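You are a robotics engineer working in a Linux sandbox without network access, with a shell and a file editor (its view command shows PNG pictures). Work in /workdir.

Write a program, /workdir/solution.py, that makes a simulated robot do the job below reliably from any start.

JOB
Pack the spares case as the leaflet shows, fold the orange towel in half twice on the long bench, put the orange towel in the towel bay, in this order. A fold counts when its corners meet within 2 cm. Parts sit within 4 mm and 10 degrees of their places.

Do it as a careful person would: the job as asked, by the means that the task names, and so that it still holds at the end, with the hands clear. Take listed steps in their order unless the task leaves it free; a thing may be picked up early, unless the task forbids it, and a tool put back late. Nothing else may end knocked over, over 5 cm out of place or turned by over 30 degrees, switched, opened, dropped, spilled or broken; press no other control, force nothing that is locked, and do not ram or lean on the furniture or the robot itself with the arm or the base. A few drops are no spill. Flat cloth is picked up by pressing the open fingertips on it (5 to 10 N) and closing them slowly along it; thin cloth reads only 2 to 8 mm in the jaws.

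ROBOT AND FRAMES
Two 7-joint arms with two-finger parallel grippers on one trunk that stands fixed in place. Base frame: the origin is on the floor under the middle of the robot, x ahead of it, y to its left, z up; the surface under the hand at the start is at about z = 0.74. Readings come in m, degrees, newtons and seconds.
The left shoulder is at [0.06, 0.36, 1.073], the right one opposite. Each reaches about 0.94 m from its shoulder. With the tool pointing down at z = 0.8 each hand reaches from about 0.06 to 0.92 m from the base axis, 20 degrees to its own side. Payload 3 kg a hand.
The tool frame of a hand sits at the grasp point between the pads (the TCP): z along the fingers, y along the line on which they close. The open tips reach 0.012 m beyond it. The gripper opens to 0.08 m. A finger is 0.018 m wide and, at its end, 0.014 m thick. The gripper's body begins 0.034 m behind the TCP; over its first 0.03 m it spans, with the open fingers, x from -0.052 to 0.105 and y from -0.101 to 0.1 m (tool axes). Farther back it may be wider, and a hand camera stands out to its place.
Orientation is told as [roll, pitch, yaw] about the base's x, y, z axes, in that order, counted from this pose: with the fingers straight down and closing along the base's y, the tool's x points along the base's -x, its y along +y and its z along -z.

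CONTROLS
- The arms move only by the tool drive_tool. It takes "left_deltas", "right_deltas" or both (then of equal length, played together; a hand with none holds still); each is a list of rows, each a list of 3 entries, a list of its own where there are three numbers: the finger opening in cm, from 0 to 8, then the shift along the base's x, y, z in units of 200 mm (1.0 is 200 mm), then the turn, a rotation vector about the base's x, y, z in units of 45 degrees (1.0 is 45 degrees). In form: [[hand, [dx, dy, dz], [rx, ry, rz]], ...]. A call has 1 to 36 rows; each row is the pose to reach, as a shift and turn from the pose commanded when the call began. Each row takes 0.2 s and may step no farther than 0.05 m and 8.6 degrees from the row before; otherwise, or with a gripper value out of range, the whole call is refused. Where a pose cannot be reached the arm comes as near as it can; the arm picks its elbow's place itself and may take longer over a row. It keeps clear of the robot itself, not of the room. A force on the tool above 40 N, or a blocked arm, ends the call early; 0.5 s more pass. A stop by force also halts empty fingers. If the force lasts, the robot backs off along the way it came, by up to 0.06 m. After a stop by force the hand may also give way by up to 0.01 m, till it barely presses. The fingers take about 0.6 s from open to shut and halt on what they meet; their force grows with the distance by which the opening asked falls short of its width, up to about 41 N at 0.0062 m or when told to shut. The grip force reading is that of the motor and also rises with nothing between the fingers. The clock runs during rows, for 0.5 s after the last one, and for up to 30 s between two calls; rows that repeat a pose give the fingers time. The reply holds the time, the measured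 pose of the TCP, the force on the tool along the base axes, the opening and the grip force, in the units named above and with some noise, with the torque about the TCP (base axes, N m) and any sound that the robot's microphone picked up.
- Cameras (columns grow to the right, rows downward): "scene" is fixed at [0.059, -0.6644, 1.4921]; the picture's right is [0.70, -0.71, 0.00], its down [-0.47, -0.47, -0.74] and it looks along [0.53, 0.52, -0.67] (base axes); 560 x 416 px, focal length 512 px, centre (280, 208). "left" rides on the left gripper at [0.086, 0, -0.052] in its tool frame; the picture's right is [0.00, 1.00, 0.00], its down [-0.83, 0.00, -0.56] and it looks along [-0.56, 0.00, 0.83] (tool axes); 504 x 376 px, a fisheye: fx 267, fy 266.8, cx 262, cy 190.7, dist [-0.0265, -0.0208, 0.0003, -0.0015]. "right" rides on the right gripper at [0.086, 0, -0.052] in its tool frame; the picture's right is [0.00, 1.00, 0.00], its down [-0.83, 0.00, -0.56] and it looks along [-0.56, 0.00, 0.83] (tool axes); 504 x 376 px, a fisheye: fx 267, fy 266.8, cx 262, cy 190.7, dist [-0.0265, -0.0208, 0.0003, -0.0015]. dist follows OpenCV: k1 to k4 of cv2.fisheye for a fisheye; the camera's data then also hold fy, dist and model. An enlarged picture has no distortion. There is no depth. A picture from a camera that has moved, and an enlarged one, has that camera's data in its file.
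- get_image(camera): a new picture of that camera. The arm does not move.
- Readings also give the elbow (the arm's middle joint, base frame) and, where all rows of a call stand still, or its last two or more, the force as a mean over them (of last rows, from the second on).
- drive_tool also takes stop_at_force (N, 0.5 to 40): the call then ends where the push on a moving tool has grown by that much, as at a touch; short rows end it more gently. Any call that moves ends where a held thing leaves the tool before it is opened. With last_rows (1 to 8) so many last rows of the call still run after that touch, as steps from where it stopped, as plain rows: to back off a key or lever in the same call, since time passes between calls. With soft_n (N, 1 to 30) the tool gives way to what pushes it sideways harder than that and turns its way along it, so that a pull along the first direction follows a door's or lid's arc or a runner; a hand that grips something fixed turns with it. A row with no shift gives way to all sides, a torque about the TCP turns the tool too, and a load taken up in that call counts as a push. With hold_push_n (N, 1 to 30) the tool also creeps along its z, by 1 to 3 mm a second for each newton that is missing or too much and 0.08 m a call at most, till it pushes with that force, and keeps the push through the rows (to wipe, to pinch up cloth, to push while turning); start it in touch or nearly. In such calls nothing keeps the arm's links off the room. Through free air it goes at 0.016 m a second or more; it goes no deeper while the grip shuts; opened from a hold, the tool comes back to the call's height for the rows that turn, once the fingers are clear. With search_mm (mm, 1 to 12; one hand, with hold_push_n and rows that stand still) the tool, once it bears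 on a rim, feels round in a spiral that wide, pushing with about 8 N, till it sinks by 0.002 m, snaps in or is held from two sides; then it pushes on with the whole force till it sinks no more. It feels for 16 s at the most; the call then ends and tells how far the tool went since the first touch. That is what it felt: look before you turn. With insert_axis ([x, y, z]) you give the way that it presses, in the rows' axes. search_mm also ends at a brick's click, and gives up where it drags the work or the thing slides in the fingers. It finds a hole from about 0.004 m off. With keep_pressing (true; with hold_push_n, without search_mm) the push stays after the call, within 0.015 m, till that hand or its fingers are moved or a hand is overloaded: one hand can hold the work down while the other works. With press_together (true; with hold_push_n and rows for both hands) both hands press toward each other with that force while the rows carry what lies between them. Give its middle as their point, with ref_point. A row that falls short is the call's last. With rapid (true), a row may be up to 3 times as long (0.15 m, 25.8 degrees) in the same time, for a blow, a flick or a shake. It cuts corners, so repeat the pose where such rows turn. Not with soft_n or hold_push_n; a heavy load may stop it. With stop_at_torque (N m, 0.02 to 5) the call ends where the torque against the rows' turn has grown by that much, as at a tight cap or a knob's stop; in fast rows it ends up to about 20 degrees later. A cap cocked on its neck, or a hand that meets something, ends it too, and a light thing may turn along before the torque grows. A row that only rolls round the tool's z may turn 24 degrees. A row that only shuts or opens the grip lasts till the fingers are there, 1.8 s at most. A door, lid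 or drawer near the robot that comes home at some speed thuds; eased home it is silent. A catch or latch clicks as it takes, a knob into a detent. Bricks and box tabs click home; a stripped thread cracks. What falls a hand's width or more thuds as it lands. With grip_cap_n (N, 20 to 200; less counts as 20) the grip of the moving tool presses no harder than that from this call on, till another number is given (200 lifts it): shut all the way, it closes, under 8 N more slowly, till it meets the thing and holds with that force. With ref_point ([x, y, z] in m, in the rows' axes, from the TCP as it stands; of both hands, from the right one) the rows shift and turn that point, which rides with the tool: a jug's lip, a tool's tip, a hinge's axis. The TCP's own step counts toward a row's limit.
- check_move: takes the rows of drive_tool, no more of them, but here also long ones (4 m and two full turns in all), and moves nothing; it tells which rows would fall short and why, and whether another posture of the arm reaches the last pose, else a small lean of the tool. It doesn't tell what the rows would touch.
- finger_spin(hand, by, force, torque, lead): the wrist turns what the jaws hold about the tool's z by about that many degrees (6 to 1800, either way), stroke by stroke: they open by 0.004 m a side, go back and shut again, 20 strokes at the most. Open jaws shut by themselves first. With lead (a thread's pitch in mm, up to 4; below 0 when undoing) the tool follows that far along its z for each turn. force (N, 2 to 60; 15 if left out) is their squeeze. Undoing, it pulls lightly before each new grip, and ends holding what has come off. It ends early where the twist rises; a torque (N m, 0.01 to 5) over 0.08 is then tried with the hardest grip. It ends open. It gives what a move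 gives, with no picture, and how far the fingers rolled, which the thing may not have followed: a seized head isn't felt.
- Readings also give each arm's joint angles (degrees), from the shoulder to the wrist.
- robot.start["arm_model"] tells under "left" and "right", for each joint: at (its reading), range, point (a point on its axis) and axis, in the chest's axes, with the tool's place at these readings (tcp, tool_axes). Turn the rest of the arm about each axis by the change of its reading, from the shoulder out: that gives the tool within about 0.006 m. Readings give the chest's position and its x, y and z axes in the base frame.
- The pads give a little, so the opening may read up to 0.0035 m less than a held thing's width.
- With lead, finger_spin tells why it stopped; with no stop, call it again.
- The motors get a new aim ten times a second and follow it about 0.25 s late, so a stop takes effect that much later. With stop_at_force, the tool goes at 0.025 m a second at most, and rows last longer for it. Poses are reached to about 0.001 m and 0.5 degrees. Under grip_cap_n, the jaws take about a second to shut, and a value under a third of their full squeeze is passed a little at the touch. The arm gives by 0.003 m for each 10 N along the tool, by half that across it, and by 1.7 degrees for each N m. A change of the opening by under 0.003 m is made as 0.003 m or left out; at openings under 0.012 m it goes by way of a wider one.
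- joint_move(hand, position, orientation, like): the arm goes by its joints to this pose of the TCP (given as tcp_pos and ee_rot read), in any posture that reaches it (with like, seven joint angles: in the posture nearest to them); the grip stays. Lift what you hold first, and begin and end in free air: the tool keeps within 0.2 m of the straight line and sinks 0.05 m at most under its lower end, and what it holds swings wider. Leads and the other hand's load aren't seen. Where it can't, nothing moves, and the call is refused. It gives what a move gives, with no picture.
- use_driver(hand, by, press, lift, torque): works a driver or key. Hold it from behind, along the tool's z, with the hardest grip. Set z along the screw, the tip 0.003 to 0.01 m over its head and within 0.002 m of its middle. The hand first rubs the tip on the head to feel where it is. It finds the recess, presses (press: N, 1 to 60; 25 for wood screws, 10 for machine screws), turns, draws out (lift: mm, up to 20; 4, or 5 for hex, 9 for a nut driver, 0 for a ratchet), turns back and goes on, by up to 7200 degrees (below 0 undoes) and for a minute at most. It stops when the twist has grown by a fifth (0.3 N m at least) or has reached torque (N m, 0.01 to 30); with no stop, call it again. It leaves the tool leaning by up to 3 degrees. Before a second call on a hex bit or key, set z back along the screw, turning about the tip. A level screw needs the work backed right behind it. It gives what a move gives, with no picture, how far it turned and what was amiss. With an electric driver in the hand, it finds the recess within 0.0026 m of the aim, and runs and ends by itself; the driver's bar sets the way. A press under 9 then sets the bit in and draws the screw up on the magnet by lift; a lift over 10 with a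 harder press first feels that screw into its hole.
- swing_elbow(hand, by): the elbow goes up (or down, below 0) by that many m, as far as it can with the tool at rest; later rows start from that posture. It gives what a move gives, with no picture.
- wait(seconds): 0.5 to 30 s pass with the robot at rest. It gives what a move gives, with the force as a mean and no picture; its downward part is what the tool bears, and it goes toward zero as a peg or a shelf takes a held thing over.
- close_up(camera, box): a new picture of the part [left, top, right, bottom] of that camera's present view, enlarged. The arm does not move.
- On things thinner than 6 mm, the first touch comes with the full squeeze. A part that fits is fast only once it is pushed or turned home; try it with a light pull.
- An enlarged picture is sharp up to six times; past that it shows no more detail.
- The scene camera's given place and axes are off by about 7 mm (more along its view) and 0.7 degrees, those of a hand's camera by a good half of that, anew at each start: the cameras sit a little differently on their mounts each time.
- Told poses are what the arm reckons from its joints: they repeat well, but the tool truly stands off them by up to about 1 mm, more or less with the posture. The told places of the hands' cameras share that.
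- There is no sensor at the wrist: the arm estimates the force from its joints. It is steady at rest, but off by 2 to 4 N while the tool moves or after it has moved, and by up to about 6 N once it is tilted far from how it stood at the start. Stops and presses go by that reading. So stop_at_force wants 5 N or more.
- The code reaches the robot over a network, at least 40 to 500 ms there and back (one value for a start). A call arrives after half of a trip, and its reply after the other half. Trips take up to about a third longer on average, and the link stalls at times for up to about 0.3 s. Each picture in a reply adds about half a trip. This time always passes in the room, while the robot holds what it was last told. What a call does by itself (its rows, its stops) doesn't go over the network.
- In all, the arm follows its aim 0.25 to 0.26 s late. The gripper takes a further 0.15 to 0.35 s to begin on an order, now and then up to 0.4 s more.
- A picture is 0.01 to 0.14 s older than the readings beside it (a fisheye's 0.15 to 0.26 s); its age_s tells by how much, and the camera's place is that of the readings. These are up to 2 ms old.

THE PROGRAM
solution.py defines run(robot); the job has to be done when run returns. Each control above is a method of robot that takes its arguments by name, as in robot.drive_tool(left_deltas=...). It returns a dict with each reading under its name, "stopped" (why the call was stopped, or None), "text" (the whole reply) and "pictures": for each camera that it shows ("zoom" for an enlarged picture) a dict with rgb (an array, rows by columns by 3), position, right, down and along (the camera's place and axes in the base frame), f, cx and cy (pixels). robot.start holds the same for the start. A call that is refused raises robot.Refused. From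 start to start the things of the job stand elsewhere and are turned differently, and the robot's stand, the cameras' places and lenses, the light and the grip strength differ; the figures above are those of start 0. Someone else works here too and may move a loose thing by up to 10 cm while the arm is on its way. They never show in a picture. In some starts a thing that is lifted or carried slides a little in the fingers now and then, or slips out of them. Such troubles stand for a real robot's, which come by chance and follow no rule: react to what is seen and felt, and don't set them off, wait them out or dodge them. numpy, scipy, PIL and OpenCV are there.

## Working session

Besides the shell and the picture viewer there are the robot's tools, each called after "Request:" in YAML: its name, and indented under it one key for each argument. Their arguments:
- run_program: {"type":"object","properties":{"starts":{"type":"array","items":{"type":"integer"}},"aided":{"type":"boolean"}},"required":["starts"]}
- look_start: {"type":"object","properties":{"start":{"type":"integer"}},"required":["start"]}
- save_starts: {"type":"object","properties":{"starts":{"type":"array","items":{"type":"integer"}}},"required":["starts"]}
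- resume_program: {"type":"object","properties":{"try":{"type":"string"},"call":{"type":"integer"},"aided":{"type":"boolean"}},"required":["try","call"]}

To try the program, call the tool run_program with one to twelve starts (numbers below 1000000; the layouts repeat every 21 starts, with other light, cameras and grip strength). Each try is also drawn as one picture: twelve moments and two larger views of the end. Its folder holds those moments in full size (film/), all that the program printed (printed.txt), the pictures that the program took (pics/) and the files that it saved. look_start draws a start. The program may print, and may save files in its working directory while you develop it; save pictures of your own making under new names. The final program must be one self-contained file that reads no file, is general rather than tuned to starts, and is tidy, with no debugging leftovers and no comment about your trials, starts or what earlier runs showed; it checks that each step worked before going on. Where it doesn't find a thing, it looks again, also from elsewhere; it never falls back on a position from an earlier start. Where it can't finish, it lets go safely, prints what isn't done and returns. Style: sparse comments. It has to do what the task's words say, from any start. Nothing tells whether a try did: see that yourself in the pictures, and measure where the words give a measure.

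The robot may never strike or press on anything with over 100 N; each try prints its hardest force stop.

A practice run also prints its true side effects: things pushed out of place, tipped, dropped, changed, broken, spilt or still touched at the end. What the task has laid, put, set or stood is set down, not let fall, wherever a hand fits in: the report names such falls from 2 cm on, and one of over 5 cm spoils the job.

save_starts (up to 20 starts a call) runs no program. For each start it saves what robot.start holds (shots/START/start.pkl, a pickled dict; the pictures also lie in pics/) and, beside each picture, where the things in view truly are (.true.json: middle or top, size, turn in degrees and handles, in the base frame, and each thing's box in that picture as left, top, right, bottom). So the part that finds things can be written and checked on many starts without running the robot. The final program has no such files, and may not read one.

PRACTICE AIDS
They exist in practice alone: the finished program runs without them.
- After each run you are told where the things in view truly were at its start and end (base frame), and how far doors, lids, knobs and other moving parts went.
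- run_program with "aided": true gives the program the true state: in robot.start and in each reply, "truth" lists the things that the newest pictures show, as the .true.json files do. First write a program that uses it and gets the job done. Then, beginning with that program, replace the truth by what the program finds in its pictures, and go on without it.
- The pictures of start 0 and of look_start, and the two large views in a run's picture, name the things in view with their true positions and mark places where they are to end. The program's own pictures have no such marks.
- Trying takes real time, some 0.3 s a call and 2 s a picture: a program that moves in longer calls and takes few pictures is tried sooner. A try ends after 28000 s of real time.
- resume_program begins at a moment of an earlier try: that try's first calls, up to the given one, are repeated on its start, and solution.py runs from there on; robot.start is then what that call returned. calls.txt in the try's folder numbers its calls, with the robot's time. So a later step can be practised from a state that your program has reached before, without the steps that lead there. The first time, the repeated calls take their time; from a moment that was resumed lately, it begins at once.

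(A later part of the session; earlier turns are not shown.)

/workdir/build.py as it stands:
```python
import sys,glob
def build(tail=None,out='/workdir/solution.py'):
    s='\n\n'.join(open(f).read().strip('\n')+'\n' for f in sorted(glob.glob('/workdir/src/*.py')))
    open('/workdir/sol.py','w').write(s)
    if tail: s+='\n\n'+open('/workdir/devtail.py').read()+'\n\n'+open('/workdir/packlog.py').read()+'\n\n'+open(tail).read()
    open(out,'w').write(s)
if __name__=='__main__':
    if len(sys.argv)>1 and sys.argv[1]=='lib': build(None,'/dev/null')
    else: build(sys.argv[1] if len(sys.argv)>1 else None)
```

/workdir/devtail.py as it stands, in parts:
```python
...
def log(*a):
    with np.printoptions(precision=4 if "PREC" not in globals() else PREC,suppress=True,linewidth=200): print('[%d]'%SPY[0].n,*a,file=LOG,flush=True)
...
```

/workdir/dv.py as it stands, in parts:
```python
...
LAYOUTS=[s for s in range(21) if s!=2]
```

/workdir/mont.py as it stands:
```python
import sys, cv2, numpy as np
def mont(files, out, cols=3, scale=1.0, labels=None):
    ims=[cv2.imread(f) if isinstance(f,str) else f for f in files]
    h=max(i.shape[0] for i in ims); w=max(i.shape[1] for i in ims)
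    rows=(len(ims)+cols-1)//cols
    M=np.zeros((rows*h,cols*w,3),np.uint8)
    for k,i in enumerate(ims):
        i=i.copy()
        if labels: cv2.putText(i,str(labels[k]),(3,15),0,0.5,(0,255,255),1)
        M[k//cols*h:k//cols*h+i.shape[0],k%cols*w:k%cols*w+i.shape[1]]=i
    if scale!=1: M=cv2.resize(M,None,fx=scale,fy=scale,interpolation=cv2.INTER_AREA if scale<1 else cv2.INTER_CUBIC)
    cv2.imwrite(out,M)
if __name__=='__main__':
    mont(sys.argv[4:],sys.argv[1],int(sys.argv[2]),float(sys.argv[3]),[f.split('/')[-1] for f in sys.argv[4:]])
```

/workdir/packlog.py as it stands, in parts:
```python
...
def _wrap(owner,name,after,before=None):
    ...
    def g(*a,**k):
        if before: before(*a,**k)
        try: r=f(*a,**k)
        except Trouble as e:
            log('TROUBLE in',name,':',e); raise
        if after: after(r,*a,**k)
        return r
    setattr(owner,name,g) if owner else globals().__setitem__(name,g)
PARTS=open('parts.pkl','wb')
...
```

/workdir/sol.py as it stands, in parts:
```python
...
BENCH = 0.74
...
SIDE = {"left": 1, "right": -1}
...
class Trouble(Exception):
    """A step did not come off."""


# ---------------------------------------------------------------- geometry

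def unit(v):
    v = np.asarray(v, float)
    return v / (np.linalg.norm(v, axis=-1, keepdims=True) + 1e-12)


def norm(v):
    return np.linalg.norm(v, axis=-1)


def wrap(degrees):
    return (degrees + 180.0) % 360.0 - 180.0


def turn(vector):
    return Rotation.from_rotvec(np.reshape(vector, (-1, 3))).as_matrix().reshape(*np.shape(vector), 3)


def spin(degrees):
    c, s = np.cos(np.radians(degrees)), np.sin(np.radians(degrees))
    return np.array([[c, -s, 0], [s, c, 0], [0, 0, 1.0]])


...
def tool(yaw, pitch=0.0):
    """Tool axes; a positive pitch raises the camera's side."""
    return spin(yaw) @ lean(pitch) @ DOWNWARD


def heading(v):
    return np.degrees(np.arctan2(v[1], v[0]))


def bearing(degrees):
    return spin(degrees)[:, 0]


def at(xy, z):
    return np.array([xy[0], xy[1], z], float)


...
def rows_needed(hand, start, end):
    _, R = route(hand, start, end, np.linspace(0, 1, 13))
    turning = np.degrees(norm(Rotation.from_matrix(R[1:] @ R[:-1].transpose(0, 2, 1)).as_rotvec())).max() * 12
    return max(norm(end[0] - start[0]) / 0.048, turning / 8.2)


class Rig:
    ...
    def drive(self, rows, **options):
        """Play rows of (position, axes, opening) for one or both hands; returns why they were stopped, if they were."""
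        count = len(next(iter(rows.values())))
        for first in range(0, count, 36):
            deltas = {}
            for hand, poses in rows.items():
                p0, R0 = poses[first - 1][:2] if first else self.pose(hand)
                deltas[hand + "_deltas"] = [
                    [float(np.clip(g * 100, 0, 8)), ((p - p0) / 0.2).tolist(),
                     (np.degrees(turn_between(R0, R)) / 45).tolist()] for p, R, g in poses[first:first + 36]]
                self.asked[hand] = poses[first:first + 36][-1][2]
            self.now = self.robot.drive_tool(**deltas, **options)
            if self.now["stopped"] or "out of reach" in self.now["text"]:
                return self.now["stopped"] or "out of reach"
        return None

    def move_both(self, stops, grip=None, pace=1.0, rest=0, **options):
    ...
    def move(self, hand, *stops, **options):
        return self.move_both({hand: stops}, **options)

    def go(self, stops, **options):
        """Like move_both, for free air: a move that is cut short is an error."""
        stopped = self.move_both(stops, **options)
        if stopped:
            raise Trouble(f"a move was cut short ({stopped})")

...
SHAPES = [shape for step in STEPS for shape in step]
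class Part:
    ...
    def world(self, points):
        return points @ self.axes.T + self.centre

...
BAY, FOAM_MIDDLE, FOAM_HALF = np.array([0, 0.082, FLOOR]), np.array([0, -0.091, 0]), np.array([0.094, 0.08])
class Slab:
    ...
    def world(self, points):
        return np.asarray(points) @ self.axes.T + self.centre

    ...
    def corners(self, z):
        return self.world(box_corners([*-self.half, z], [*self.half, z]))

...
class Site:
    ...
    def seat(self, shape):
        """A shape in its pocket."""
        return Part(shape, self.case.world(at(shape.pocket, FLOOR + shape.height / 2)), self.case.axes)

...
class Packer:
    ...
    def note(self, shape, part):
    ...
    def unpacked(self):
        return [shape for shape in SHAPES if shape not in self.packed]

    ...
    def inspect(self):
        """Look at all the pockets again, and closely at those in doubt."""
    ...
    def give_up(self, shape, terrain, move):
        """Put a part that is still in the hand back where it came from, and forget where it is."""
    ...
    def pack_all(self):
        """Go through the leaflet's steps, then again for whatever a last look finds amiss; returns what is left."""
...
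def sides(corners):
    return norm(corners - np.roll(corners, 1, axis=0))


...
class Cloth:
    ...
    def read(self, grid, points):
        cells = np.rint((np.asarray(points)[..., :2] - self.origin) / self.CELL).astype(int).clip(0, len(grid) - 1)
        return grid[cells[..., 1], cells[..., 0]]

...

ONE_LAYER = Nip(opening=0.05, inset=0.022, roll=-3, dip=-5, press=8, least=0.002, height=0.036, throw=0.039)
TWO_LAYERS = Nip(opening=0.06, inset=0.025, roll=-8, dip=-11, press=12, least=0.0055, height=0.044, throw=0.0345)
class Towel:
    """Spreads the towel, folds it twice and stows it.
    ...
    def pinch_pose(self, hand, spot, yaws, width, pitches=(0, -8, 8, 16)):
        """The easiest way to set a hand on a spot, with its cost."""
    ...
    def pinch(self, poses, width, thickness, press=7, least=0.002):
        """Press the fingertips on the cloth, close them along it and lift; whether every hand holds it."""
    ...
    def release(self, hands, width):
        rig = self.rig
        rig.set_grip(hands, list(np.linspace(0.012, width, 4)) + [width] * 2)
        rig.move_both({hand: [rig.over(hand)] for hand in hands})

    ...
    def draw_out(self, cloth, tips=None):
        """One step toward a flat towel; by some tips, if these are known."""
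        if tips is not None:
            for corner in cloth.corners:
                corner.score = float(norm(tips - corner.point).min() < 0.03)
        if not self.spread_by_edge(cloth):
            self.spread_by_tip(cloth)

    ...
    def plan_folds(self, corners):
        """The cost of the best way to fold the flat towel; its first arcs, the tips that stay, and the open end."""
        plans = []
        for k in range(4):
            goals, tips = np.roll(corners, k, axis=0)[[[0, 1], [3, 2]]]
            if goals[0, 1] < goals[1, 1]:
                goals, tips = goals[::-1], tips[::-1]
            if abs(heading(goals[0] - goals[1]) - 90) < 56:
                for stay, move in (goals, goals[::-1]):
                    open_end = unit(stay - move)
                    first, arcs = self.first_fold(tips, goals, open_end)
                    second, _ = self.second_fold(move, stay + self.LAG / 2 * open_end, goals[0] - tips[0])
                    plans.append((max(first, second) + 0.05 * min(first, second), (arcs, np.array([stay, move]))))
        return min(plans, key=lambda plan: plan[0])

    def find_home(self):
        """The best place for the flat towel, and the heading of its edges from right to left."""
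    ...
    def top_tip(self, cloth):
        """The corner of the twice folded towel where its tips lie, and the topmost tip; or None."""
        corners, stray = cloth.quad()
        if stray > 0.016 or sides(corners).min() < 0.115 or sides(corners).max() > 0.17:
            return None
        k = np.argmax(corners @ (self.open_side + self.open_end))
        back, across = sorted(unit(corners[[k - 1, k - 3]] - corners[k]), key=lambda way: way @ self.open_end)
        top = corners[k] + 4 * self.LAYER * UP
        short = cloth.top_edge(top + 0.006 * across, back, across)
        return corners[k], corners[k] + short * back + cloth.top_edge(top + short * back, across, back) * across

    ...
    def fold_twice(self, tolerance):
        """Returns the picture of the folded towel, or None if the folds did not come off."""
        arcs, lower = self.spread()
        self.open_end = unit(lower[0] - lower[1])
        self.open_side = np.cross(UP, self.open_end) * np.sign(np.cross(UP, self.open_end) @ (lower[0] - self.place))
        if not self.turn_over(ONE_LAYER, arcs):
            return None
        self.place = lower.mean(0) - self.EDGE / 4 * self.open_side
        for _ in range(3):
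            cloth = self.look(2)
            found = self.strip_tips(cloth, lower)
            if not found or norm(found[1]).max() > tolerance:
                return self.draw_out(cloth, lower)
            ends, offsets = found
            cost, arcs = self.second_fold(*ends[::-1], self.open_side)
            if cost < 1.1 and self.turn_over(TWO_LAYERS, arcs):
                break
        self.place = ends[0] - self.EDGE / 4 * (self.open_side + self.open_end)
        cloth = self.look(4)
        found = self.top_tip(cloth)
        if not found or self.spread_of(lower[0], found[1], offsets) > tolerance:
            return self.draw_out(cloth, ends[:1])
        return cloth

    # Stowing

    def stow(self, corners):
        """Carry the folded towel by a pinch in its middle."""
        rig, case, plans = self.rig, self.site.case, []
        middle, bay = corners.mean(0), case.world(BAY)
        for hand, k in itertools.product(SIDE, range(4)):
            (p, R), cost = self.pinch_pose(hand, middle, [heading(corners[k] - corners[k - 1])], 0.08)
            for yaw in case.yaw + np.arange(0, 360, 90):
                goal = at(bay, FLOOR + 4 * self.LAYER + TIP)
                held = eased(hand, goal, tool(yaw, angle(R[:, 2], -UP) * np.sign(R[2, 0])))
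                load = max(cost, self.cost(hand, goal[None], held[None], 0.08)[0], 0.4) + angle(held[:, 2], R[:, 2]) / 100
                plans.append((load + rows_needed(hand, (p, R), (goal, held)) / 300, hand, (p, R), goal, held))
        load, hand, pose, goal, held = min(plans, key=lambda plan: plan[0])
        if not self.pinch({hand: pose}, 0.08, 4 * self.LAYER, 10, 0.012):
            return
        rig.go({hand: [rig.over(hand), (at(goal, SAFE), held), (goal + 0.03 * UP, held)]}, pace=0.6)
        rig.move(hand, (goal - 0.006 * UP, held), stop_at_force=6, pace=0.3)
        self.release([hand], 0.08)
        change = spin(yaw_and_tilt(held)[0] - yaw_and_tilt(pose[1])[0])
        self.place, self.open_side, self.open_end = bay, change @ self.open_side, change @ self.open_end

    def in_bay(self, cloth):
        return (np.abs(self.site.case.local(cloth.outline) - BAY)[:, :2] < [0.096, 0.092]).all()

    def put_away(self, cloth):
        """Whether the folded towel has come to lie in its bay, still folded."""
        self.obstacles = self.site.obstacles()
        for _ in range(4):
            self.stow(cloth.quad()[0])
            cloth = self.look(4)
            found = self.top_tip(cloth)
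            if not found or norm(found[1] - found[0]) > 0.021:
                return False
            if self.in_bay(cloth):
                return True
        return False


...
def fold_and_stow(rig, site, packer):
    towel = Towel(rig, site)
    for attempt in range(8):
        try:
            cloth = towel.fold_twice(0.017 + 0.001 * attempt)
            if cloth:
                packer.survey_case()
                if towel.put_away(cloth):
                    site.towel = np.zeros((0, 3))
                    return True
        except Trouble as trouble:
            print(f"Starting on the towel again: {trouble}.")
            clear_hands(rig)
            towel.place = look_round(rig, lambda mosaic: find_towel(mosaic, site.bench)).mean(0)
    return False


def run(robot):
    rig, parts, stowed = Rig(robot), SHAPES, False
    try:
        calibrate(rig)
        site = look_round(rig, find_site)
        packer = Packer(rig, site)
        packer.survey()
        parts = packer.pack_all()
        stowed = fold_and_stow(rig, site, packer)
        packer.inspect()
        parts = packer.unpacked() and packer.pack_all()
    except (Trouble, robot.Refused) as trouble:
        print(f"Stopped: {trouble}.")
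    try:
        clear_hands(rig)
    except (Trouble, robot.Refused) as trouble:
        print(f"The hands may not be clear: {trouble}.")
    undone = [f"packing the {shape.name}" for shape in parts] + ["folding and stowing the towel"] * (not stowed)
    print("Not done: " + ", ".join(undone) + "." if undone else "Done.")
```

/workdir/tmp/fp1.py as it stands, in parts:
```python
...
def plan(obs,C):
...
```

View /workdir/tmp/o.png

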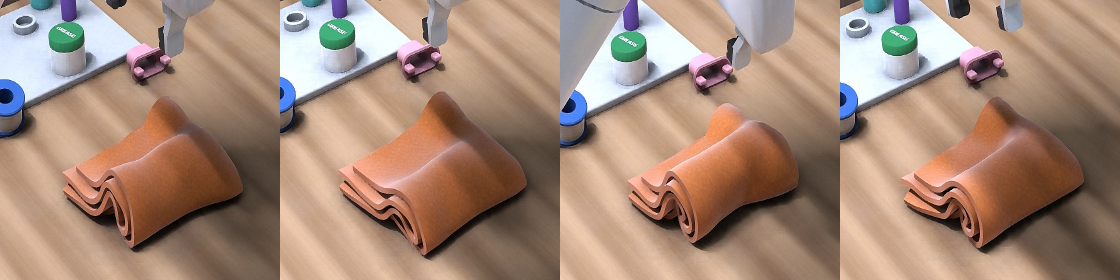

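```bash
cd /workdir && cat src/55_packing.py src/35_survey.py; cat tmp/fp3.py; cat exp_f1.py exp_full.py exp_t30.py
```

```text
# ---------------------------------------------------------------- packing the case

class Packer:
    """Takes the parts to their pockets, by way of the bench where one move will not do."""

    def __init__(self, rig, site):
        self.rig, self.site = rig, site
        self.packed, self.set_down, self.shunned, self.doubted = set(), set(), [], []
        self.last_seen, self.case_known = {}, False

    # Keeping track of the parts and the case

    def note(self, shape, part):
        site = self.site
        self.packed.discard(shape)
        if not part:
            self.last_seen[shape] = site.parts.pop(shape).centre if shape in site.parts else self.last_seen.get(shape)
            return
        site.parts[shape] = part
        if shape in self.set_down and site.seated(part):
            self.packed.add(shape)

    def update(self, views, middle, reach):
        """Check the known parts against some pictures, and seek the others in them."""
        for view in views:
            weigh(view, self.site)
        for a, b in itertools.combinations(self.doubted, 2):
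            if a.shape is b.shape and norm(a.centre - b.centre) < 0.015:
                explain(a, views)
        for shape in sorted(SHAPES, key=lambda shape: (shape not in self.packed, MATERIALS.index(shape.key))):
            part = self.site.parts.get(shape)
            if part and shape not in self.packed and sum(view.sees(view.project(part.skin())).all() for view in views) > 1:
                part = confirm(part, self.site, views)
                self.note(shape, part)
            if not part:
                part = find_part(shape, self.site, views, middle, reach)
                self.note(shape, part)
            if part:
                explain(part, views)

    def survey(self):
        rig, site = self.rig, self.site
        middle = at(site.board.centre, BENCH + 0.02) + 0.04 * site.bench.axes[:, 0]
        views = circle(rig, "left", middle, 0.4, [middle + k * 0.11 * site.board.axes[:, 1] for k in (-1, 1)], 0.2)
        site.board, _ = snap_slab(site.board, views, rectangle(BOARD_HALF, BOARD_TOP), [0.008, 0.004, 0.002, 0.0015],
                                  mount=rig.mount["left"])
        self.update(views, site.board.centre, 0.36)

    def survey_case(self):
        """Find the case's exact place; returns the pictures of it."""
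        rig, site = self.rig, self.site
        for attempt in range(3):
            if attempt:
                rig.park(*SIDE)
                self.move_case(look_round(rig, lambda mosaic: find_case(mosaic, site.bench)))
            middle = at(site.case.world(FOAM_MIDDLE), FOAM)
            views = circle(rig, "right", middle, 0.3, [middle], 0.13)
            mount = rig.mount["right"].copy()
            case, support = fit_case(site.case, [masked(view, site.parts.values()) for view in views], self.unpacked(), 0.03,
                                     None if self.packed else mount)
            if support > 0.35:
                rig.mount["right"], self.case_known = mount, True
                self.move_case(case)
                return views
        raise Trouble("the case is not in sight")

    def unpacked(self):
        return [shape for shape in SHAPES if shape not in self.packed]

    def move_case(self, case):
        old, self.site.case = self.site.case, case
        for shape, part in self.site.parts.items():
            if old.distance(part.centre) < 0:
                self.site.parts[shape] = part.carried((old.centre, old.axes), (case.centre, case.axes))

    def search(self, shape):
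        """Look where a part was last seen, then farther and farther from there."""
        site = self.site
        last = self.last_seen.get(shape)
        last = at(site.board.centre if last is None else last, BENCH + 0.02)
        places = [at(site.bench.world([x, y, 0]), BENCH + 0.02) for x in np.arange(-0.82, 0.2, 0.25) for y in (-0.29, -0.05)]
        for place in [last] + sorted(places, key=lambda place: norm(place - last)):
            hand = "left" if place[1] > 0 else "right"
            if norm((place - SHOULDER[hand])[:2]) < 0.9:
                self.update(circle(self.rig, hand, place, 0.33, [place], 0.17), place, 0.24)
            if shape in site.parts:
                return
        self.doubted.clear()
        raise Trouble(f"the {shape.name} is not in sight")

    def glance(self, hand, part):
        """Look closely at a part and note where it is now."""
        shape = part.shape
        view = self.rig.look(hand, part.centre, shape.height / 2 + 0.025)
        weigh(view, self.site)
        view = masked(view, self.site.parts.values(), part)
        found = confirm(part, self.site, [view]) or find_part(shape, self.site, [view], part.centre, 0.05)
        if found:
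            found = orient(found, view)
        else:
            self.doubted.append(part)
        self.note(shape, found)
        return found

    def examine(self, part, ways):
        """Glance at a part along the easiest of some ways."""
        eyes = part.centre + 0.24 * unit(ways)
        hand, eye = min(itertools.product(SIDE, eyes), key=lambda option: viewpoint(*option, part.centre, 0)[1])
        self.rig.park(OTHER[hand])
        self.rig.face(hand, eye, part.centre)
        return self.glance(hand, part)

    def inspect(self):
        """Look at all the pockets again, and closely at those in doubt."""
        site, views = self.site, self.survey_case()
        for view in views:
            weigh(view, site)
        for shape in [shape for shape in SHAPES if shape in self.packed]:
            seat = site.seat(shape)
            self.note(shape, confirm(seat, site, [masked(view, site.parts.values(), seat) for view in views]))
            for yaw in (180, 90, 270):
                if shape not in self.packed:
                    self.examine(seat, [UP + 0.4 * bearing(yaw + by) for by in (0, -40, 40)])

    # Moving

    def travel(self, hand, terrain, pose, lift, load=np.zeros((0, 3)), grip=None):
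        """Cross over all that is on the bench, no higher than need be, and stop at least some way above a pose."""
        rig, bench, start, routes = self.rig, self.site.bench, self.rig.pose(hand), []
        points = np.r_[terrain.SKIN + 0.06 * terrain.WAYS, load]
        (middle,), (turned,) = route(hand, start, pose, [0.5])
        for pull in (0, 0.1, 0.2):
            stops = [start, (middle - pull * bench.axes[:, 1], turned), pose]
            p, R = (np.concatenate(stack) for stack in zip(*[route(hand, *leg, np.linspace(0, 1, 20))
                                                            for leg in zip(stops, stops[1:])]))
            height = 0.025 - terrain.headroom(points @ R.transpose(0, 2, 1) + p[:, None] * [1, 1, 0])[:, 1].min()
            routes.append((height + pull * (0.4 if bench.distance(stops[1][0]) < -0.1 else 9), height, stops))
        _, height, (start, middle, end) = min(routes, key=lambda option: option[0])
        hover = max(pose[0][2] + lift, TALLEST - (points @ pose[1][2]).min())
        if start[0][2] < height - 0.01:
            self.rise(hand, height - start[0][2])
            if len(load):
                self.check_grip(hand)
        stops = [(at(middle[0], max(height, (start[0][2] + hover) / 2)), middle[1]), (at(end[0], max(height, hover)), end[1])]
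        stops += [(at(end[0], hover), end[1])] * int(height > hover + 0.02)
        rig.go({hand: stops}, grip=grip, rest=1)

    def lower(self, hand, pose, above=0.0, force=8):
        """Go over a pose, at least some way above it, and gently down; returns how far short the hand was held up."""
        rig, (p, R) = self.rig, pose
        for _ in range(2):
            start = rig.pose(hand)
            top = max(start[0][2] - p[2], above)
            over = at(start[0], p[2] + top), start[1]
            count = int(rows_needed(hand, over, (p + top * UP, R))) + 1
            poses = [over, *zip(*route(hand, over, (p + top * UP, R), np.arange(1, count + 1) / count))]
            heights = np.r_[np.arange(top - 0.005, 0.008, -0.005), np.arange(min(top, 0.008) - 0.002, 0, -0.002), 0]
            poses += [(p + height * UP, R) for height in heights]
            if not rig.drive({hand: [(*stop, rig.asked[hand]) for stop in poses]}, stop_at_force=force):
                return 0.0
            if rig.asked[hand] == 0 and not self.holding(hand):
                break
            above = 0.0
        return rig.pose(hand)[0][2] - p[2]

    def feel_in(self, hand, pose):
        """Feel round the rim of a pocket till the part sinks; returns how far short of its pose the hand stays."""
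        self.check_grip(hand)
        self.rig.set_grip([hand], [0] * 3, hold_push_n=6, search_mm=4, insert_axis=[0, 0, -1])
        return self.rig.pose(hand)[0][2] - pose[0][2]

    def rise(self, hand, by):
        p, R = self.rig.pose(hand)
        self.rig.move(hand, (p + min(by, 0.012) * UP, R), (p + by * UP, R), rest=1)

    def holding(self, hand):
        return self.rig.asked[hand] == 0 and self.rig.opening(hand) > 0.003

    def check_grip(self, hand):
        if not self.holding(hand):
            raise Trouble("the part has slipped out")

    def pick(self, part, terrain, move):
        """Returns the gripped part in the tool's frame, or None if it is not where it was thought to be."""
        rig, hand, shape = self.rig, move.hand, part.shape
        rig.park(OTHER[hand])
        rig.untwist(hand)
        self.travel(hand, terrain, move.pose, 0.06, grip=move.girth + 2 * PLAY)
        found = self.glance(hand, part)
        if not found or shape in self.packed or norm(found.centre - part.centre) > 0.006 or angle(found.axis, part.axis) > 12:
            return None
        change = turn(swing(part.axis, found.axis)) if shape.round else found.axes @ part.axes.T
        move.pose = found.centre + change @ (move.pose[0] - part.centre), change @ move.pose[1]
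        if self.lower(hand, move.pose) > 0.003:
            raise Trouble("something is in the way")
        rig.set_grip([hand], [0, 0])
        if not (0.5 * move.width if shape.soft else move.width - 0.005) < rig.opening(hand) < move.girth + 0.004:
            self.doubted.append(found)
            raise Trouble("the part is not gripped")
        p, R = rig.pose(hand)
        return Part(shape, (found.centre - p) @ R * [1, 0, 1], move.hold.R[0].T)

    def measure(self, move, held):
        """Look at the part in the hand and at the case below it; returns the part in the tool's frame."""
        rig, site, hand, shape = self.rig, self.site, move.hand, held.shape
        self.check_grip(hand)
        pose = rig.pose(hand)
        expected = held.carried(ORIGIN, pose)
        view = masked(rig.look(hand, expected.centre, shape.height / 2 + 0.018), site.parts.values(), expected)
        part = fit_held(expected, view, min((rig.opening(hand) + 0.0012) / move.width, 1) if shape.soft else 1)
        if not move.goals.in_case:
            change = turn(swing(expected.axis, part.axis)) if part and angle(expected.axis, part.axis) > 8 else np.eye(3)
            return expected.carried(pose, (pose[0], change @ pose[1])).carried(pose, ORIGIN)
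        part = part or expected
        view = masked(rig.look(hand, at(site.seat(shape).centre, FOAM), 0.075), [part, *site.parts.values()])
        case, support = snap_slab(site.case, [view], foam_edges(self.unpacked()), [0.003, 0.002, 0.0015], yellowness, firm=True)
        self.case_known = support > 0.22
        if not self.case_known:
            raise Trouble("the case has moved")
        self.move_case(case)
        return part.carried(pose, ORIGIN)

    def aim(self, move, terrain, held):
        """The pose in which to let go of a part, given how it sits in the hand."""
        goals = pocket_goals(self.site, held.shape) if move.goals.in_case else move.goals
        hold = Holds(held.local(np.zeros((1, 3))), held.axes.T[None], move.hold.width, move.hold.girth, 0)
        p, R = (stack[0] for stack in hold.poses(goals.centres, goals.axes))
        cost = goals.costs(move.hand, terrain, hold, lenient=True)[0]
        cost += 0.02 * angle(R[..., 0], move.goal[1][:, 0]) + 10 * norm((p - move.goal[0])[:, :2])
        if cost.min() > move.cost + 2.5:
            raise Trouble("the part has slid too far in the fingers")
        return p[cost.argmin()], R[cost.argmin()]

    def place(self, held, terrain, move):
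        """Carry a gripped part to its goal; returns it as let go."""
        rig, hand, into_case = self.rig, move.hand, move.goals.in_case

        def gap():
            return (FOAM if into_case else BENCH) + 0.006 - held.carried(ORIGIN, move.goal).bottom()

        self.travel(hand, terrain, move.goal, 0.03, held.skin())
        for _ in range(3):
            self.check_grip(hand)
            self.lower(hand, (move.goal[0] + gap() * UP, move.goal[1]))
            held = self.measure(move, held)
            p, R = move.goal = self.aim(move, terrain, held)
            if into_case:
                if self.lower(hand, move.goal, gap() - 0.002, 6) < 0.003 or self.feel_in(hand, move.goal) < 0.003:
                    break
            elif self.lower(hand, (p - 0.003 * UP, R), gap(), 6) < 0.014:
                break
        else:
            self.case_known = not into_case
            raise Trouble("the part does not go down")
        self.check_grip(hand)
        part = held.carried(ORIGIN, rig.pose(hand))
        rig.set_grip([hand], [move.girth + 2 * move.goals.play] * 2)
        self.rise(hand, 0.065)
        return self.site.seat(part.shape) if into_case else part.moved(np.r_[0, 0, BENCH - part.bottom(), 0, 0, 0])

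    def give_up(self, shape, terrain, move):
        """Put a part that is still in the hand back where it came from, and forget where it is."""
        rig, hand = self.rig, move.hand
        if self.holding(hand) and rig.miss(hand, *move.pose) > 0.005:
            try:
                self.travel(hand, terrain, move.pose, 0.03, box_corners([-0.02] * 3, [0.02, 0.02, 0.06]))
            except Trouble:
                move.pose = at(rig.pose(hand)[0], BENCH + TIP), rig.pose(hand)[1]
            if self.holding(hand):
                self.lower(hand, move.pose, force=6)
        self.note(shape, None)
        if rig.asked[hand] == 0:
            self.last_seen[shape] = rig.pose(hand)[0]
            rig.set_grip([hand], [move.girth + 2 * PLAY] * 2)
        self.rise(hand, 0.08)
        self.shunned.append(move.pose)

    def transfer(self, part):
        shape, terrain = part.shape, Terrain(self.site, part.shape)
        move = plan_move(self.site, terrain, part, self.shunned)
        if not move and self.site.seated(part):
            self.set_down.add(shape)
            return self.note(shape, part)
        if not move:
            self.doubted.append(part)
            return self.note(shape, None)
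        try:
            held = self.pick(part, terrain, move)
            if held:
                del self.site.parts[shape]
                self.set_down.discard(shape)
                part = self.site.parts[shape] = self.place(held, terrain, move)
                if move.goals.in_case:
                    self.set_down.add(shape)
                    self.glance(move.hand, part)
        except Trouble:
            self.give_up(shape, terrain, move)

    def pack(self, shape):
        for _ in range(10):
            if not self.case_known:
                self.survey_case()
            if shape not in self.site.parts:
                self.search(shape)
            if shape in self.packed:
                return
            part = self.site.parts[shape]
            if shape.key in TWO_FACED and 50 < part.tilt() < 130:
                part = self.examine(part, [UP + end * part.axis for end in (1, -1)])
            if part:
                self.transfer(part)

    def pack_all(self):
        """Go through the leaflet's steps, then again for whatever a last look finds amiss; returns what is left."""
        for _ in range(3):
            for shape in self.unpacked():
                try:
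                    self.pack(shape)
                except Trouble as trouble:
                    print(f"Passing over a part for now: {trouble}.")
                    self.rig.park(*SIDE)
            self.inspect()
            if not self.unpacked():
                break
        return self.unpacked()
# ---------------------------------------------------------------- surveying the bench

class Mosaic:
    """The colours on the bench's plane, gathered from wide pictures."""
    CELL = 0.005

    def __init__(self, views):
        x, y = np.meshgrid(np.arange(0, 1.3, self.CELL), np.arange(-1.1, 0.9, self.CELL), indexing="ij")
        self.points = np.dstack([x, y, np.full(x.shape, BENCH + 0.006)])
        self.views, self.maps, self.wood, total = views, dict.fromkeys(COLOURS, 0), {}, 1e-6
        for view in views:
            pixels = view.project(self.points)
            seen, tone = view.sees(pixels), view.sample(view.tone(), pixels)
            weight = np.float32(seen * (0.4 / norm(self.points - view.eye)) ** 6)
            wood = self.wood[view.hand] = wood_tone(tone[seen & (norm(self.points - [0.6, -0.15, BENCH]) < 0.45)])
            for name, share in classify(tone, wood).items():
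                self.maps[name] = self.maps[name] + weight * share
            total = total + weight
        self.seen = np.float32(total > 1e-3)
        self.maps = {name: share / total * self.seen for name, share in self.maps.items()}

    def best_place(self, half, yaws, pattern, allowed=True):
        """The slab on which a pattern, pairs of a map and its weights at local points, scores best; and its score."""
        cell = 2 * self.CELL
        steps = np.arange(-int(norm(np.array(half)) / cell) - 5, int(norm(np.array(half)) / cell) + 6) * cell
        grid, best = np.dstack([*np.meshgrid(steps, steps, indexing="ij"), np.zeros((len(steps),) * 2)]), (-np.inf,)
        for yaw in yaws:
            slab, score, mass = Slab([0, 0], yaw, half), 0, 0
            for image, weights in pattern(slab.local(grid), slab.distance(grid)):
                score += cv2.filter2D(blur(image, 1)[::2, ::2], -1, np.float32(weights), borderType=cv2.BORDER_CONSTANT)
                mass += np.abs(weights).sum()
            score = np.where(np.broadcast_to(allowed, self.seen.shape)[::2, ::2], score / mass, -1)
            best = max(best, (score.max(), yaw, score.argmax()))
        return Slab(self.points[::2, ::2].reshape(-1, 3)[best[2]], best[1], half), best[0]

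    def sign(self, *names):
        return 2 * sum(self.maps[name] for name in names) - self.seen


def band(d, low, high):
    return 1.0 * ((d > low) & (d < high))


def snap_slab(slab, views, outline, reaches, feature=None, mount=None, firm=False):
    """Fit a slab to its edges, and how well it fits. Given the camera's mount, refine that too, in place."""
    def placed(x):
        return Slab(slab.centre[:2] + x[:2], slab.yaw + np.degrees(x[2]), slab.half)

    def edges(x, view):
        return *outline(placed(x).local(view.eye)), view.eye[2] - BENCH + 0.03

    def project(x, view, points):
        if mount is not None:
            view.remount(mount + x[3:])
        return view.project(placed(x).world(points))

    def prior(x):
        if mount is None:
            return x / ([0.002, 0.002, 0.003] if firm else 0.03)
        fingers = (views[0].tool[0] - views[0].told[0]) @ views[0].told[1]
        return np.r_[x[:3] / 0.03, (x[3:6] + np.cross(x[6:], fingers)) / 0.0004, x[6:] / 0.006]

    x, support = snap(np.zeros(3 if mount is None else 9), views, edges, project, reaches, prior, feature)
    if mount is not None:
        mount += x[3:]
        for view in views:
            view.remount(mount)
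    return placed(x), mean_support(support)


def rectangle(half, z):
    points, tangents = rounded_box(*half, 0.002, 0.008)
    return lambda eye: (points + z * UP, tangents)


def yellowness(view):
    warm = view.colour()[..., :2].mean(-1)
    return 0.5 * (warm - view.colour()[..., 2]) / (warm + 0.2)


def foam_edges(empty):
    """The edges between the dark foam and the yellow case that show from an eye: in the empty pockets and round it."""
    def outline(eye):
        points, tangents = rounded_box(*FOAM_HALF, 0.008, 0.004)
        facing = np.cross(tangents, unit((eye - points - FOAM_MIDDLE) * [1, 1, 0]))[:, 2]
        shown = (np.abs(tangents).max(1) > 0.999) & (np.abs(facing) > 0.1)
        found = [((points + FOAM_MIDDLE + np.where(facing > 0, FOAM, RIM)[:, None] * UP)[shown], -tangents[shown])]
        for shape in empty:
            middle, half = at(shape.pocket, 0), shape.pocket[2] + np.array([shape.stretch[0], 0])
            points, tangents = rounded_box(*half, half[1] if shape.round else 0.003, 0.002)
            far = np.cross(tangents, eye - points - middle)[:, 2] > 0
            points = points + middle + np.where(far, FLOOR, FOAM)[:, None] * UP
            other, rim = (points + (eye - points) * ((z - points[:, 2]) / (eye - points)[:, 2])[:, None]
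                          for z in (np.where(far, FOAM, FLOOR), RIM))
            shown = (norm((other - middle)[:, :2] / (half - 0.001)) < 1) & (
                np.abs(rim - FOAM_MIDDLE)[:, :2] < FOAM_HALF - 0.002).all(1)
            found.append((points[shown], tangents[shown]))
        return tuple(np.concatenate(column) for column in zip(*found))
    return outline


def offsets(reach, count):
    steps = np.linspace(-reach, reach, count)
    return np.array([[x, y, 0] for x in steps for y in steps])


def fit_case(case, views, empty, reach, mount=None):
    """Search round a rough place of the case for its pockets and fit it to them."""
    outline, shifts, options = foam_edges(empty), offsets(reach, 2 * int(reach / 0.003) + 1), []
    edges = [(view, blur(yellowness(view), 2), *outline(case.local(view.eye))) for view in views]
    for yaw in case.yaw + np.linspace(-250, 250, 9) * reach:
        slab, score = Slab(case.world(FOAM_MIDDLE) - spin(yaw) @ FOAM_MIDDLE, yaw, CASE_HALF), 0
        for view, image, points, tangents in edges:
            for side in (1, -1):
                beside = slab.world(points + side * 0.0025 * np.cross(UP, tangents))[::3]
                score += side * view.sample(image, view.project(beside + shifts[:, None])).sum(1)
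        options.append((score.max(), Slab(slab.centre + shifts[score.argmax()], yaw, CASE_HALF)))
    rough = max(options, key=lambda option: option[0])[1]
    return snap_slab(rough, views, outline, [0.005, 0.003, 0.002, 0.0015], yellowness, mount)


def find_case(mosaic, bench):
    outside = bench.distance(mosaic.points) > 0
    yellow, grey = mosaic.sign("yellow", "brass"), np.where(outside, -1, mosaic.sign("grey", "brown"))
    case, score = mosaic.best_place(CASE_HALF, range(0, 360, 4), lambda p, d: [
        (yellow, band(d, -1, 0) * ((p[..., 1] > -0.01) | (d > -0.008)) - band(d, 0.008, 0.04)),
        (grey, 0.7 * band(d, -1, -0.008) * (p[..., 1] < -0.01))])
    if score < 0.45:
        raise Trouble("the case is not in sight")
    return case


def find_towel(mosaic, bench):
    orange = (mosaic.maps["towel"] + mosaic.maps["orange"] > 0.5) & (bench.distance(mosaic.points) < 0)
    labels, _ = ndimage.label(ndimage.binary_opening(orange, iterations=2))
    sizes = np.bincount(labels.ravel())[1:] * mosaic.CELL ** 2
    if sizes.max(initial=0) < 0.004:
        raise Trouble("the towel is not in sight")
    return mosaic.points[labels == 1 + sizes.argmax()]


def find_site(mosaic):
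    """The bench, the board, the case, the leaflet and the towel, as far as wide pictures tell."""
    views = mosaic.views
    wood, grey = mosaic.sign("wood"), mosaic.sign("grey")
    corner, _ = mosaic.best_place((0.4, BENCH_HALF[1]), range(-150, -29, 2), lambda p, d: [
        (wood, (band(d, -0.03, 0) - band(d, 0, 0.03)) * (p[..., 0] < 0.36) * (p[..., 1] < 0.3))])
    bench = Slab(corner.world([BENCH_HALF[0] - 0.4, 0, 0]), corner.yaw, BENCH_HALF)
    points, tangents = rounded_box(*BENCH_HALF, 0.002, 0.01)
    near = (points[:, 0] < 0) & (points[:, 1] < 0.2)
    bench, _ = snap_slab(bench, views, lambda eye: (points[near] + BENCH * UP, tangents[near]), [0.02, 0.01, 0.006])
    inside = bench.distance(mosaic.points) < 0
    board, score = mosaic.best_place(BOARD_HALF, range(0, 180, 3), lambda p, d: [
        (grey * inside, band(d, -1, 0)), (wood * inside, 1.5 * band(d, 0, 0.025))], inside)
    if score < 0.45:
        raise Trouble("the board is not in sight")
    case = find_case(mosaic, bench)
    board, _ = snap_slab(board, views, rectangle(BOARD_HALF, BOARD_TOP), [0.012, 0.006, 0.004])
    free = inside & (board.distance(mosaic.points) > 0.03) & (case.distance(mosaic.points) > 0.03)
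    leaflet, score = mosaic.best_place(LEAFLET_HALF, bench.yaw + np.arange(-45, 46, 3), lambda p, d: [
        (wood * free, (band(d, 0, 0.03) - band(d, -0.03, 0)) * (p[..., 1] < -0.06))], free)
    site = Site(bench, board, case, leaflet if score > 0.4 else None, mosaic.wood)
    site.towel = find_towel(mosaic, bench)
    return site


def overview(rig, aside=0.0):
    """Wide pictures of the bench from both hands."""
    views = []
    for x, y, pitch in ((0.44, 0.28, 20), (0.52, 0.2, -4)):
        rig.go({hand: [rig.over(hand), (np.array([x, y * side - 0.06 + aside, 1.15]), tool(0, pitch))]
                for hand, side in SIDE.items()}, rest=2)
        views += [rig.look(hand) for hand in SIDE]
    return views


def look_round(rig, find):
    """Find something in wide pictures, taking them from other places if need be."""
    for aside in (0, 0.1, -0.1):
        try:
            return find(Mosaic(overview(rig, aside)))
        except Trouble as trouble:
            last = trouble
    raise last


def circle(rig, hand, middle, distance, targets, radius):
    """Enlarged pictures of some targets from three sides of a point."""
    rig.park(OTHER[hand])
    views, yaw = [], heading(middle - SHOULDER[hand])
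    for side in (-85, 0, 85)[::SIDE[hand]]:
        eye = middle + distance * (0.92 * UP - 0.42 * bearing(yaw + side))
        rig.face(hand, eye, middle, yaw + side)
        views += [rig.look(hand, target, radius) for target in targets]
    return views
import sys,time; sys.path.insert(0,'/workdir')
from dv import *
from sol import *
for s in LAYOUTS:
    run,site,M=pickle.load(open('/workdir/tmp/sites.pkl','rb'))[s]
    site.parts={sh:site.seat(sh) for sh in SHAPES}; site.towel=np.zeros((1,3)); t=time.time(); tw=Towel(None,site); t=time.time()-t
    sq=lambda c,l: c+.275/2**.5*np.array([bearing(l+45+90*k) for k in range(4)])
    c,(arcs,low)=tw.plan_folds(sq(tw.home,tw.line)); rng=np.random.default_rng(0)
    J=[tw.plan_folds(sq(tw.home+at(rng.normal(0,.012,2),0),tw.line+rng.normal(0,4)))[0] for _ in range(8)]
    ends=[tw.lay_end(k,.235,.275,.245,.05) for k in (1,-1)]
    print(s,'%.1fs'%t,tw.home[:2].round(2),round(tw.line),'room %.3f'%site.room(Slab(tw.home,tw.line,(.1375,.1375)).border(0)).min(),'cost %.2f'%c,'way',round(heading(low.mean(0)-tw.home)),'end',round(heading(low[0]-low[1])),'jit',np.round(np.sort(J),2)[[0,4,6,7]],'lay off',[(np.round((e-.1125*bearing(l-90*k)-tw.home)[:2]*1000).astype(int).tolist(),round(l-tw.line)) for (e,l),k in zip(ends,(1,-1))],flush=True)
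exec(open('/workdir/exp_u.py').read().split('def shot')[0]); del PREC
LIMIT=None
def run(robot):
    robot=spy(robot); rig=Rig(robot); site=true_site(robot); site.towel=np.array([robot.T['orange towel']['centre']])
    rig.mount={h:np.array(m) for h,m in {'left': [-0.00229, 0.00213, 0.0031, 0.0018, -0.00172, -0.00155], 'right': [-0.00133, -0.00151, -0.00235, -0.0034, 0.00348, -0.00179]}.items()}
    tw=Towel(rig,site); cloth=tw.fold_twice(.03)
    if cloth: tw.put_away(cloth)
    log('END towel',_tc())
_run=run
LIMIT=1700
_get=Spy.__getattr__
def _limited(s,name):
    if s.__dict__.get('time',0)>LIMIT: raise SystemExit('dev limit')
    return _get(s,name)
Spy.__getattr__=_limited
def run(robot):
    robot=spy(robot)
    try: _run(robot)
    finally: verdict(); log('END towel',_tc(),'t',robot.time,'real',time.time()-T0)
LIMIT=750
_get=Spy.__getattr__
def _limited(s,name):
    if s.__dict__.get('time',0)>LIMIT: raise SystemExit('dev limit')
    return _get(s,name)
Spy.__getattr__=_limited
def run(robot):
    robot=spy(robot)
    try:
        rig=Rig(robot); calibrate(rig); site=look_round(rig,find_site); packer=Packer(rig,site); packer.survey()
        log('stowed',fold_and_stow(rig,site,packer))
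    finally: log('END towel',_tc(),'t',robot.time,'real',time.time()-T0)
```

```bash
cd /workdir && python3 - <<'E'
import re
p='src/70_towel.py'; s=open(p).read()
a=s.index('    def stow(self, corners):'); b=s.index('    def in_bay(')
s=s[:a]+'''    def stow(self, corners):
        """Hang the folded towel from a pinch near its spine and trail it into the bay, so that no layer tucks under."""
        rig, case, plans = self.rig, self.site.case, []
        spot, bay = corners.mean(0) - 0.023 * self.open_end, case.world(BAY)
        trail = np.array([[0.095, 0, 0.16], [0.095, 0, 0.115], [0.07, 0, 0.088], [0.04, 0, 0.068], [0.01, 0, 0.053],
                          [-0.01, 0, 0.045]])
        for hand, side, pitch in itertools.product(SIDE, (90, -90), (0, -10, 10, -20, 20)):
            pose, cost = self.pinch_pose(hand, spot, [heading(self.open_end) + side], 0.08, [pitch])
            for yaw, roll in itertools.product(case.yaw + np.array([0, 90, 180]), (0, 15, -15)):
                R = turn(np.radians(roll) * bearing(yaw + 90)) @ tool(yaw + side, pitch)
                path = bay + trail @ spin(yaw).T
                load = max(cost, self.cost(hand, path, np.tile(R, (len(path), 1, 1)), 0.08).max(), 0.6)
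                effort = (abs(pitch) + abs(roll - 3)) / 150 + rows_needed(hand, pose, (path[0], R)) / 400
                plans.append((load + effort + (load > 0.95), hand, pose, [(p, R) for p in path], yaw))
        _, hand, pose, stops, yaw = min(plans, key=lambda plan: plan[0])
        if not self.pinch({hand: pose}, 0.08, 4 * self.LAYER, 10, 0.012):
            return
        lifted = [(at(spot + ahead * self.open_end, BENCH + height), pose[1])
                  for ahead, height in ((0.03, 0.065), (0.06, 0.12), (0.06, 0.2))]
        rig.go({hand: [*lifted, (at(stops[0][0], BENCH + 0.2), stops[0][1]), stops[0]]}, pace=0.8, rest=2)
        rig.move(hand, *stops[1:], pace=0.6)
        self.release([hand], 0.08)
        change = spin(yaw - heading(self.open_end))
        self.place, self.open_side, self.open_end = bay, change @ self.open_side, change @ self.open_end

'''+s[b:]
s=s.replace("height=0.036, throw=0.039)","height=0.036, throw=0.046)")
s=s.replace('''                return self.draw_out(cloth, lower)
''','''                self.draw_out(cloth, lower)
                return None
''').replace('''            return self.draw_out(cloth, ends[:1])
''','''            self.draw_out(cloth, ends[:1])
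            return None
''')
s=s.replace("        return min(plans, key=lambda plan: plan[0])\n\n    def find_home","        return min(plans, key=lambda plan: plan[0], default=(np.inf, None))\n\n    def find_home")
s=s.replace('''"""The cost of the best way to fold the flat towel; its first arcs, the tips that stay, and the open end."""''','''"""The cost of the best way to fold the flat towel; its first arcs and the tips that these lay the edge on."""''')
s=s.replace("norm(found[1] - found[0]) > 0.021","norm(found[1] - found[0]) > 0.023").replace("sides(corners).min() < 0.115","sides(corners).min() < 0.105")
open(p,'w').write(s)

p='src/00_core.py'; s=open(p).read()
s=s.replace('''    """A step did not come off."""
''','''    """A step did not come off."""


# A picture that shows nothing of use can also end in an error of the arithmetic.
FAULTS = Trouble, ValueError, IndexError, ArithmeticError, cv2.error
''')
s=s.replace('''            self.now = self.robot.drive_tool(**deltas, **options)
''','''            try:
                self.now = self.robot.drive_tool(**deltas, **options)
            except self.robot.Refused as refusal:
                raise Trouble(f"a move was refused ({refusal})") from None
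''')
open(p,'w').write(s)

p='src/55_packing.py'; s=open(p).read()
s=s.replace('''        except Trouble:
            self.give_up(shape, terrain, move)''','''        except FAULTS:
            self.give_up(shape, terrain, move)''').replace("                except Trouble as trouble:\n                    print(f\"Passing","                except FAULTS as trouble:\n                    print(f\"Passing")
s=s.replace('''            self.set_down.add(shape)
            return self.note(shape, part)
        if not move:
            self.doubted.append(part)
            return self.note(shape, None)
''','''            self.set_down.add(shape)
            self.note(shape, part)
            return
        if not move:
            self.doubted.append(part)
            self.note(shape, None)
            return
''')
open(p,'w').write(s)

p='src/35_survey.py'; s=open(p).read()
s=s.replace("        except Trouble as trouble:\n            last","        except FAULTS as trouble:\n            last")
open(p,'w').write(s)

p='src/90_job.py'; s=open(p).read()
s=s.replace("for attempt in range(8):","for attempt in range(12):").replace("0.017 + 0.001 * attempt","0.017 + 0.0005 * attempt").replace("        except Trouble as trouble:\n            print(f\"Starting","        except FAULTS as trouble:\n            print(f\"Starting")
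s=s.replace("        parts = packer.unpacked() and packer.pack_all()\n","        parts = packer.pack_all() if packer.unpacked() else []\n").replace("except (Trouble, robot.Refused)","except (*FAULTS, robot.Refused)")
open(p,'w').write(s)

p='packlog.py'; s=open(p).read()
s=s.replace('''            log('TROUBLE in',name,':',e); raise
''','''            log('TROUBLE in',name,':',e); raise
        except Exception as e:
            import traceback; log('EXCEPTION in',name,traceback.format_exc()[-600:]); raise
''')
open(p,'w').write(s)
E
python3 build.py lib >/dev/null; cat > tmp/st1.py <<'E'
import sys,time; sys.path.insert(0,'/workdir')
from dv import *
from sol import *
import inspect,textwrap,sol
src=textwrap.dedent(inspect.getsource(Towel.stow)); src=src[:src.index("    _, hand, pose, stops")]+"    return min(plans,key=lambda p:p[0])\n"; src=src.replace("for p in path], yaw))","for p in path], yaw,load,pitch,roll))"); ns=dict(vars(sol)); exec(src,ns)
for s in LAYOUTS:
    run,site,M=pickle.load(open('/workdir/tmp/sites.pkl','rb'))[s]
    site.parts={sh:site.seat(sh) for sh in SHAPES}; site.towel=np.zeros((1,3)); tw=Towel(None,site)
    sq=lambda c,l: c+.275/2**.5*np.array([bearing(l+45+90*k) for k in range(4)])
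    c,(arcs,low)=tw.plan_folds(sq(tw.home,tw.line)); tw.open_end=unit(low[0]-low[1]); t=time.time()
    r=ns['stow'](tw,((low[0]+tw.home)/2)[None]); print(s,'%.1fs'%(time.time()-t),'cost %.2f load %.2f'%(r[0],r[5]),r[1],'yaw',round(r[4]-site.case.yaw),'pitch',r[6],'roll',r[7],'turn',round(wrap(r[4]-heading(tw.open_end))),site.case.world(BAY).round(2)[:2],flush=True)
E
python3 tmp/st1.py
```

```text
0 0.5s cost 0.64 load 0.60 right yaw 0 pitch 0 roll 0 turn 79 [ 0.51 -0.32]
1 0.5s cost 0.64 load 0.60 right yaw 180 pitch 0 roll 0 turn -8 [ 0.67 -0.45]
3 0.6s cost 0.64 load 0.60 right yaw 180 pitch 0 roll 0 turn -56 [ 0.57 -0.36]
4 0.6s cost 0.65 load 0.60 right yaw 0 pitch 0 roll 0 turn 84 [ 0.49 -0.18]
5 0.6s cost 0.68 load 0.60 right yaw 180 pitch 0 roll 0 turn 172 [ 0.47 -0.5 ]
6 0.5s cost 0.65 load 0.60 right yaw 180 pitch 0 roll 0 turn -4 [ 0.79 -0.46]
7 0.6s cost 0.64 load 0.60 right yaw 90 pitch 0 roll 0 turn 63 [ 0.64 -0.46]
8 0.6s cost 0.65 load 0.60 right yaw 0 pitch 0 roll 0 turn 101 [ 0.64 -0.59]
9 0.5s cost 0.66 load 0.60 right yaw 180 pitch 0 roll 0 turn -118 [ 0.52 -0.46]
10 0.5s cost 0.66 load 0.60 right yaw 180 pitch 0 roll 0 turn -126 [ 0.5  -0.57]
11 0.6s cost 0.65 load 0.60 right yaw 0 pitch 0 roll 0 turn 94 [ 0.59 -0.55]
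12 0.4s cost 0.70 load 0.60 right yaw 90 pitch 10 roll 0 turn 6 [ 0.48 -0.37]
13 0.5s cost 0.72 load 0.60 right yaw 180 pitch 0 roll 15 turn -127 [ 0.46 -0.46]
14 0.6s cost 0.65 load 0.60 right yaw 180 pitch 0 roll 0 turn -91 [ 0.5  -0.62]
15 0.6s cost 2.38 load 1.13 right yaw 0 pitch 20 roll 15 turn 128 [ 0.93 -0.32]
16 0.5s cost 0.74 load 0.60 right yaw 180 pitch 0 roll 15 turn 170 [ 0.43 -0.51]
17 0.5s cost 0.64 load 0.60 right yaw 180 pitch 0 roll 0 turn -20 [ 0.61 -0.49]
18 0.5s cost 0.65 load 0.60 right yaw 180 pitch 0 roll 0 turn -83 [ 0.45 -0.54]
19 0.6s cost 0.64 load 0.60 right yaw 180 pitch 0 roll 0 turn 16 [ 0.65 -0.37]
20 0.6s cost 0.64 load 0.60 right yaw 180 pitch 0 roll 0 turn -15 [ 0.57 -0.5 ]
```

```bash
cd /workdir && sed -i 's/itertools.product(SIDE, (90, -90), (0, -10, 10, -20, 20))/itertools.product(SIDE, (90, -90), range(-32, 33, 8))/; s/case.yaw + np.array(\[0, 90, 180\]), (0, 15, -15))/case.yaw + np.array([0, 90, 180]), range(-24, 25, 12))/' src/70_towel.py && python3 build.py lib >/dev/null; sed -i 's/for s in LAYOUTS:/for s in (12,13,15,16):/' tmp/st1.py; python3 tmp/st1.py; python3 - <<'E'
import sys; sys.path.insert(0,'/workdir')
from dv import *
from sol import *
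run,site,M=pickle.load(open('/workdir/tmp/sites.pkl','rb'))[15]
print(site.case.yaw, site.case.centre, site.case.world(BAY))
E
```

```text
12 1.6s cost 0.69 load 0.60 right yaw 0 pitch 0 roll 12 turn -84 [ 0.48 -0.37]
13 1.5s cost 0.70 load 0.60 right yaw 180 pitch 0 roll 12 turn -127 [ 0.46 -0.46]
15 1.3s cost 2.29 load 0.98 right yaw 0 pitch 32 roll 12 turn 128 [ 0.93 -0.32]
16 1.6s cost 0.72 load 0.60 right yaw 180 pitch 0 roll 12 turn 170 [ 0.43 -0.51]
242.31455411167187 [ 0.85687772 -0.27956929  0.        ] [ 0.92948968 -0.31766789  0.745     ]
```

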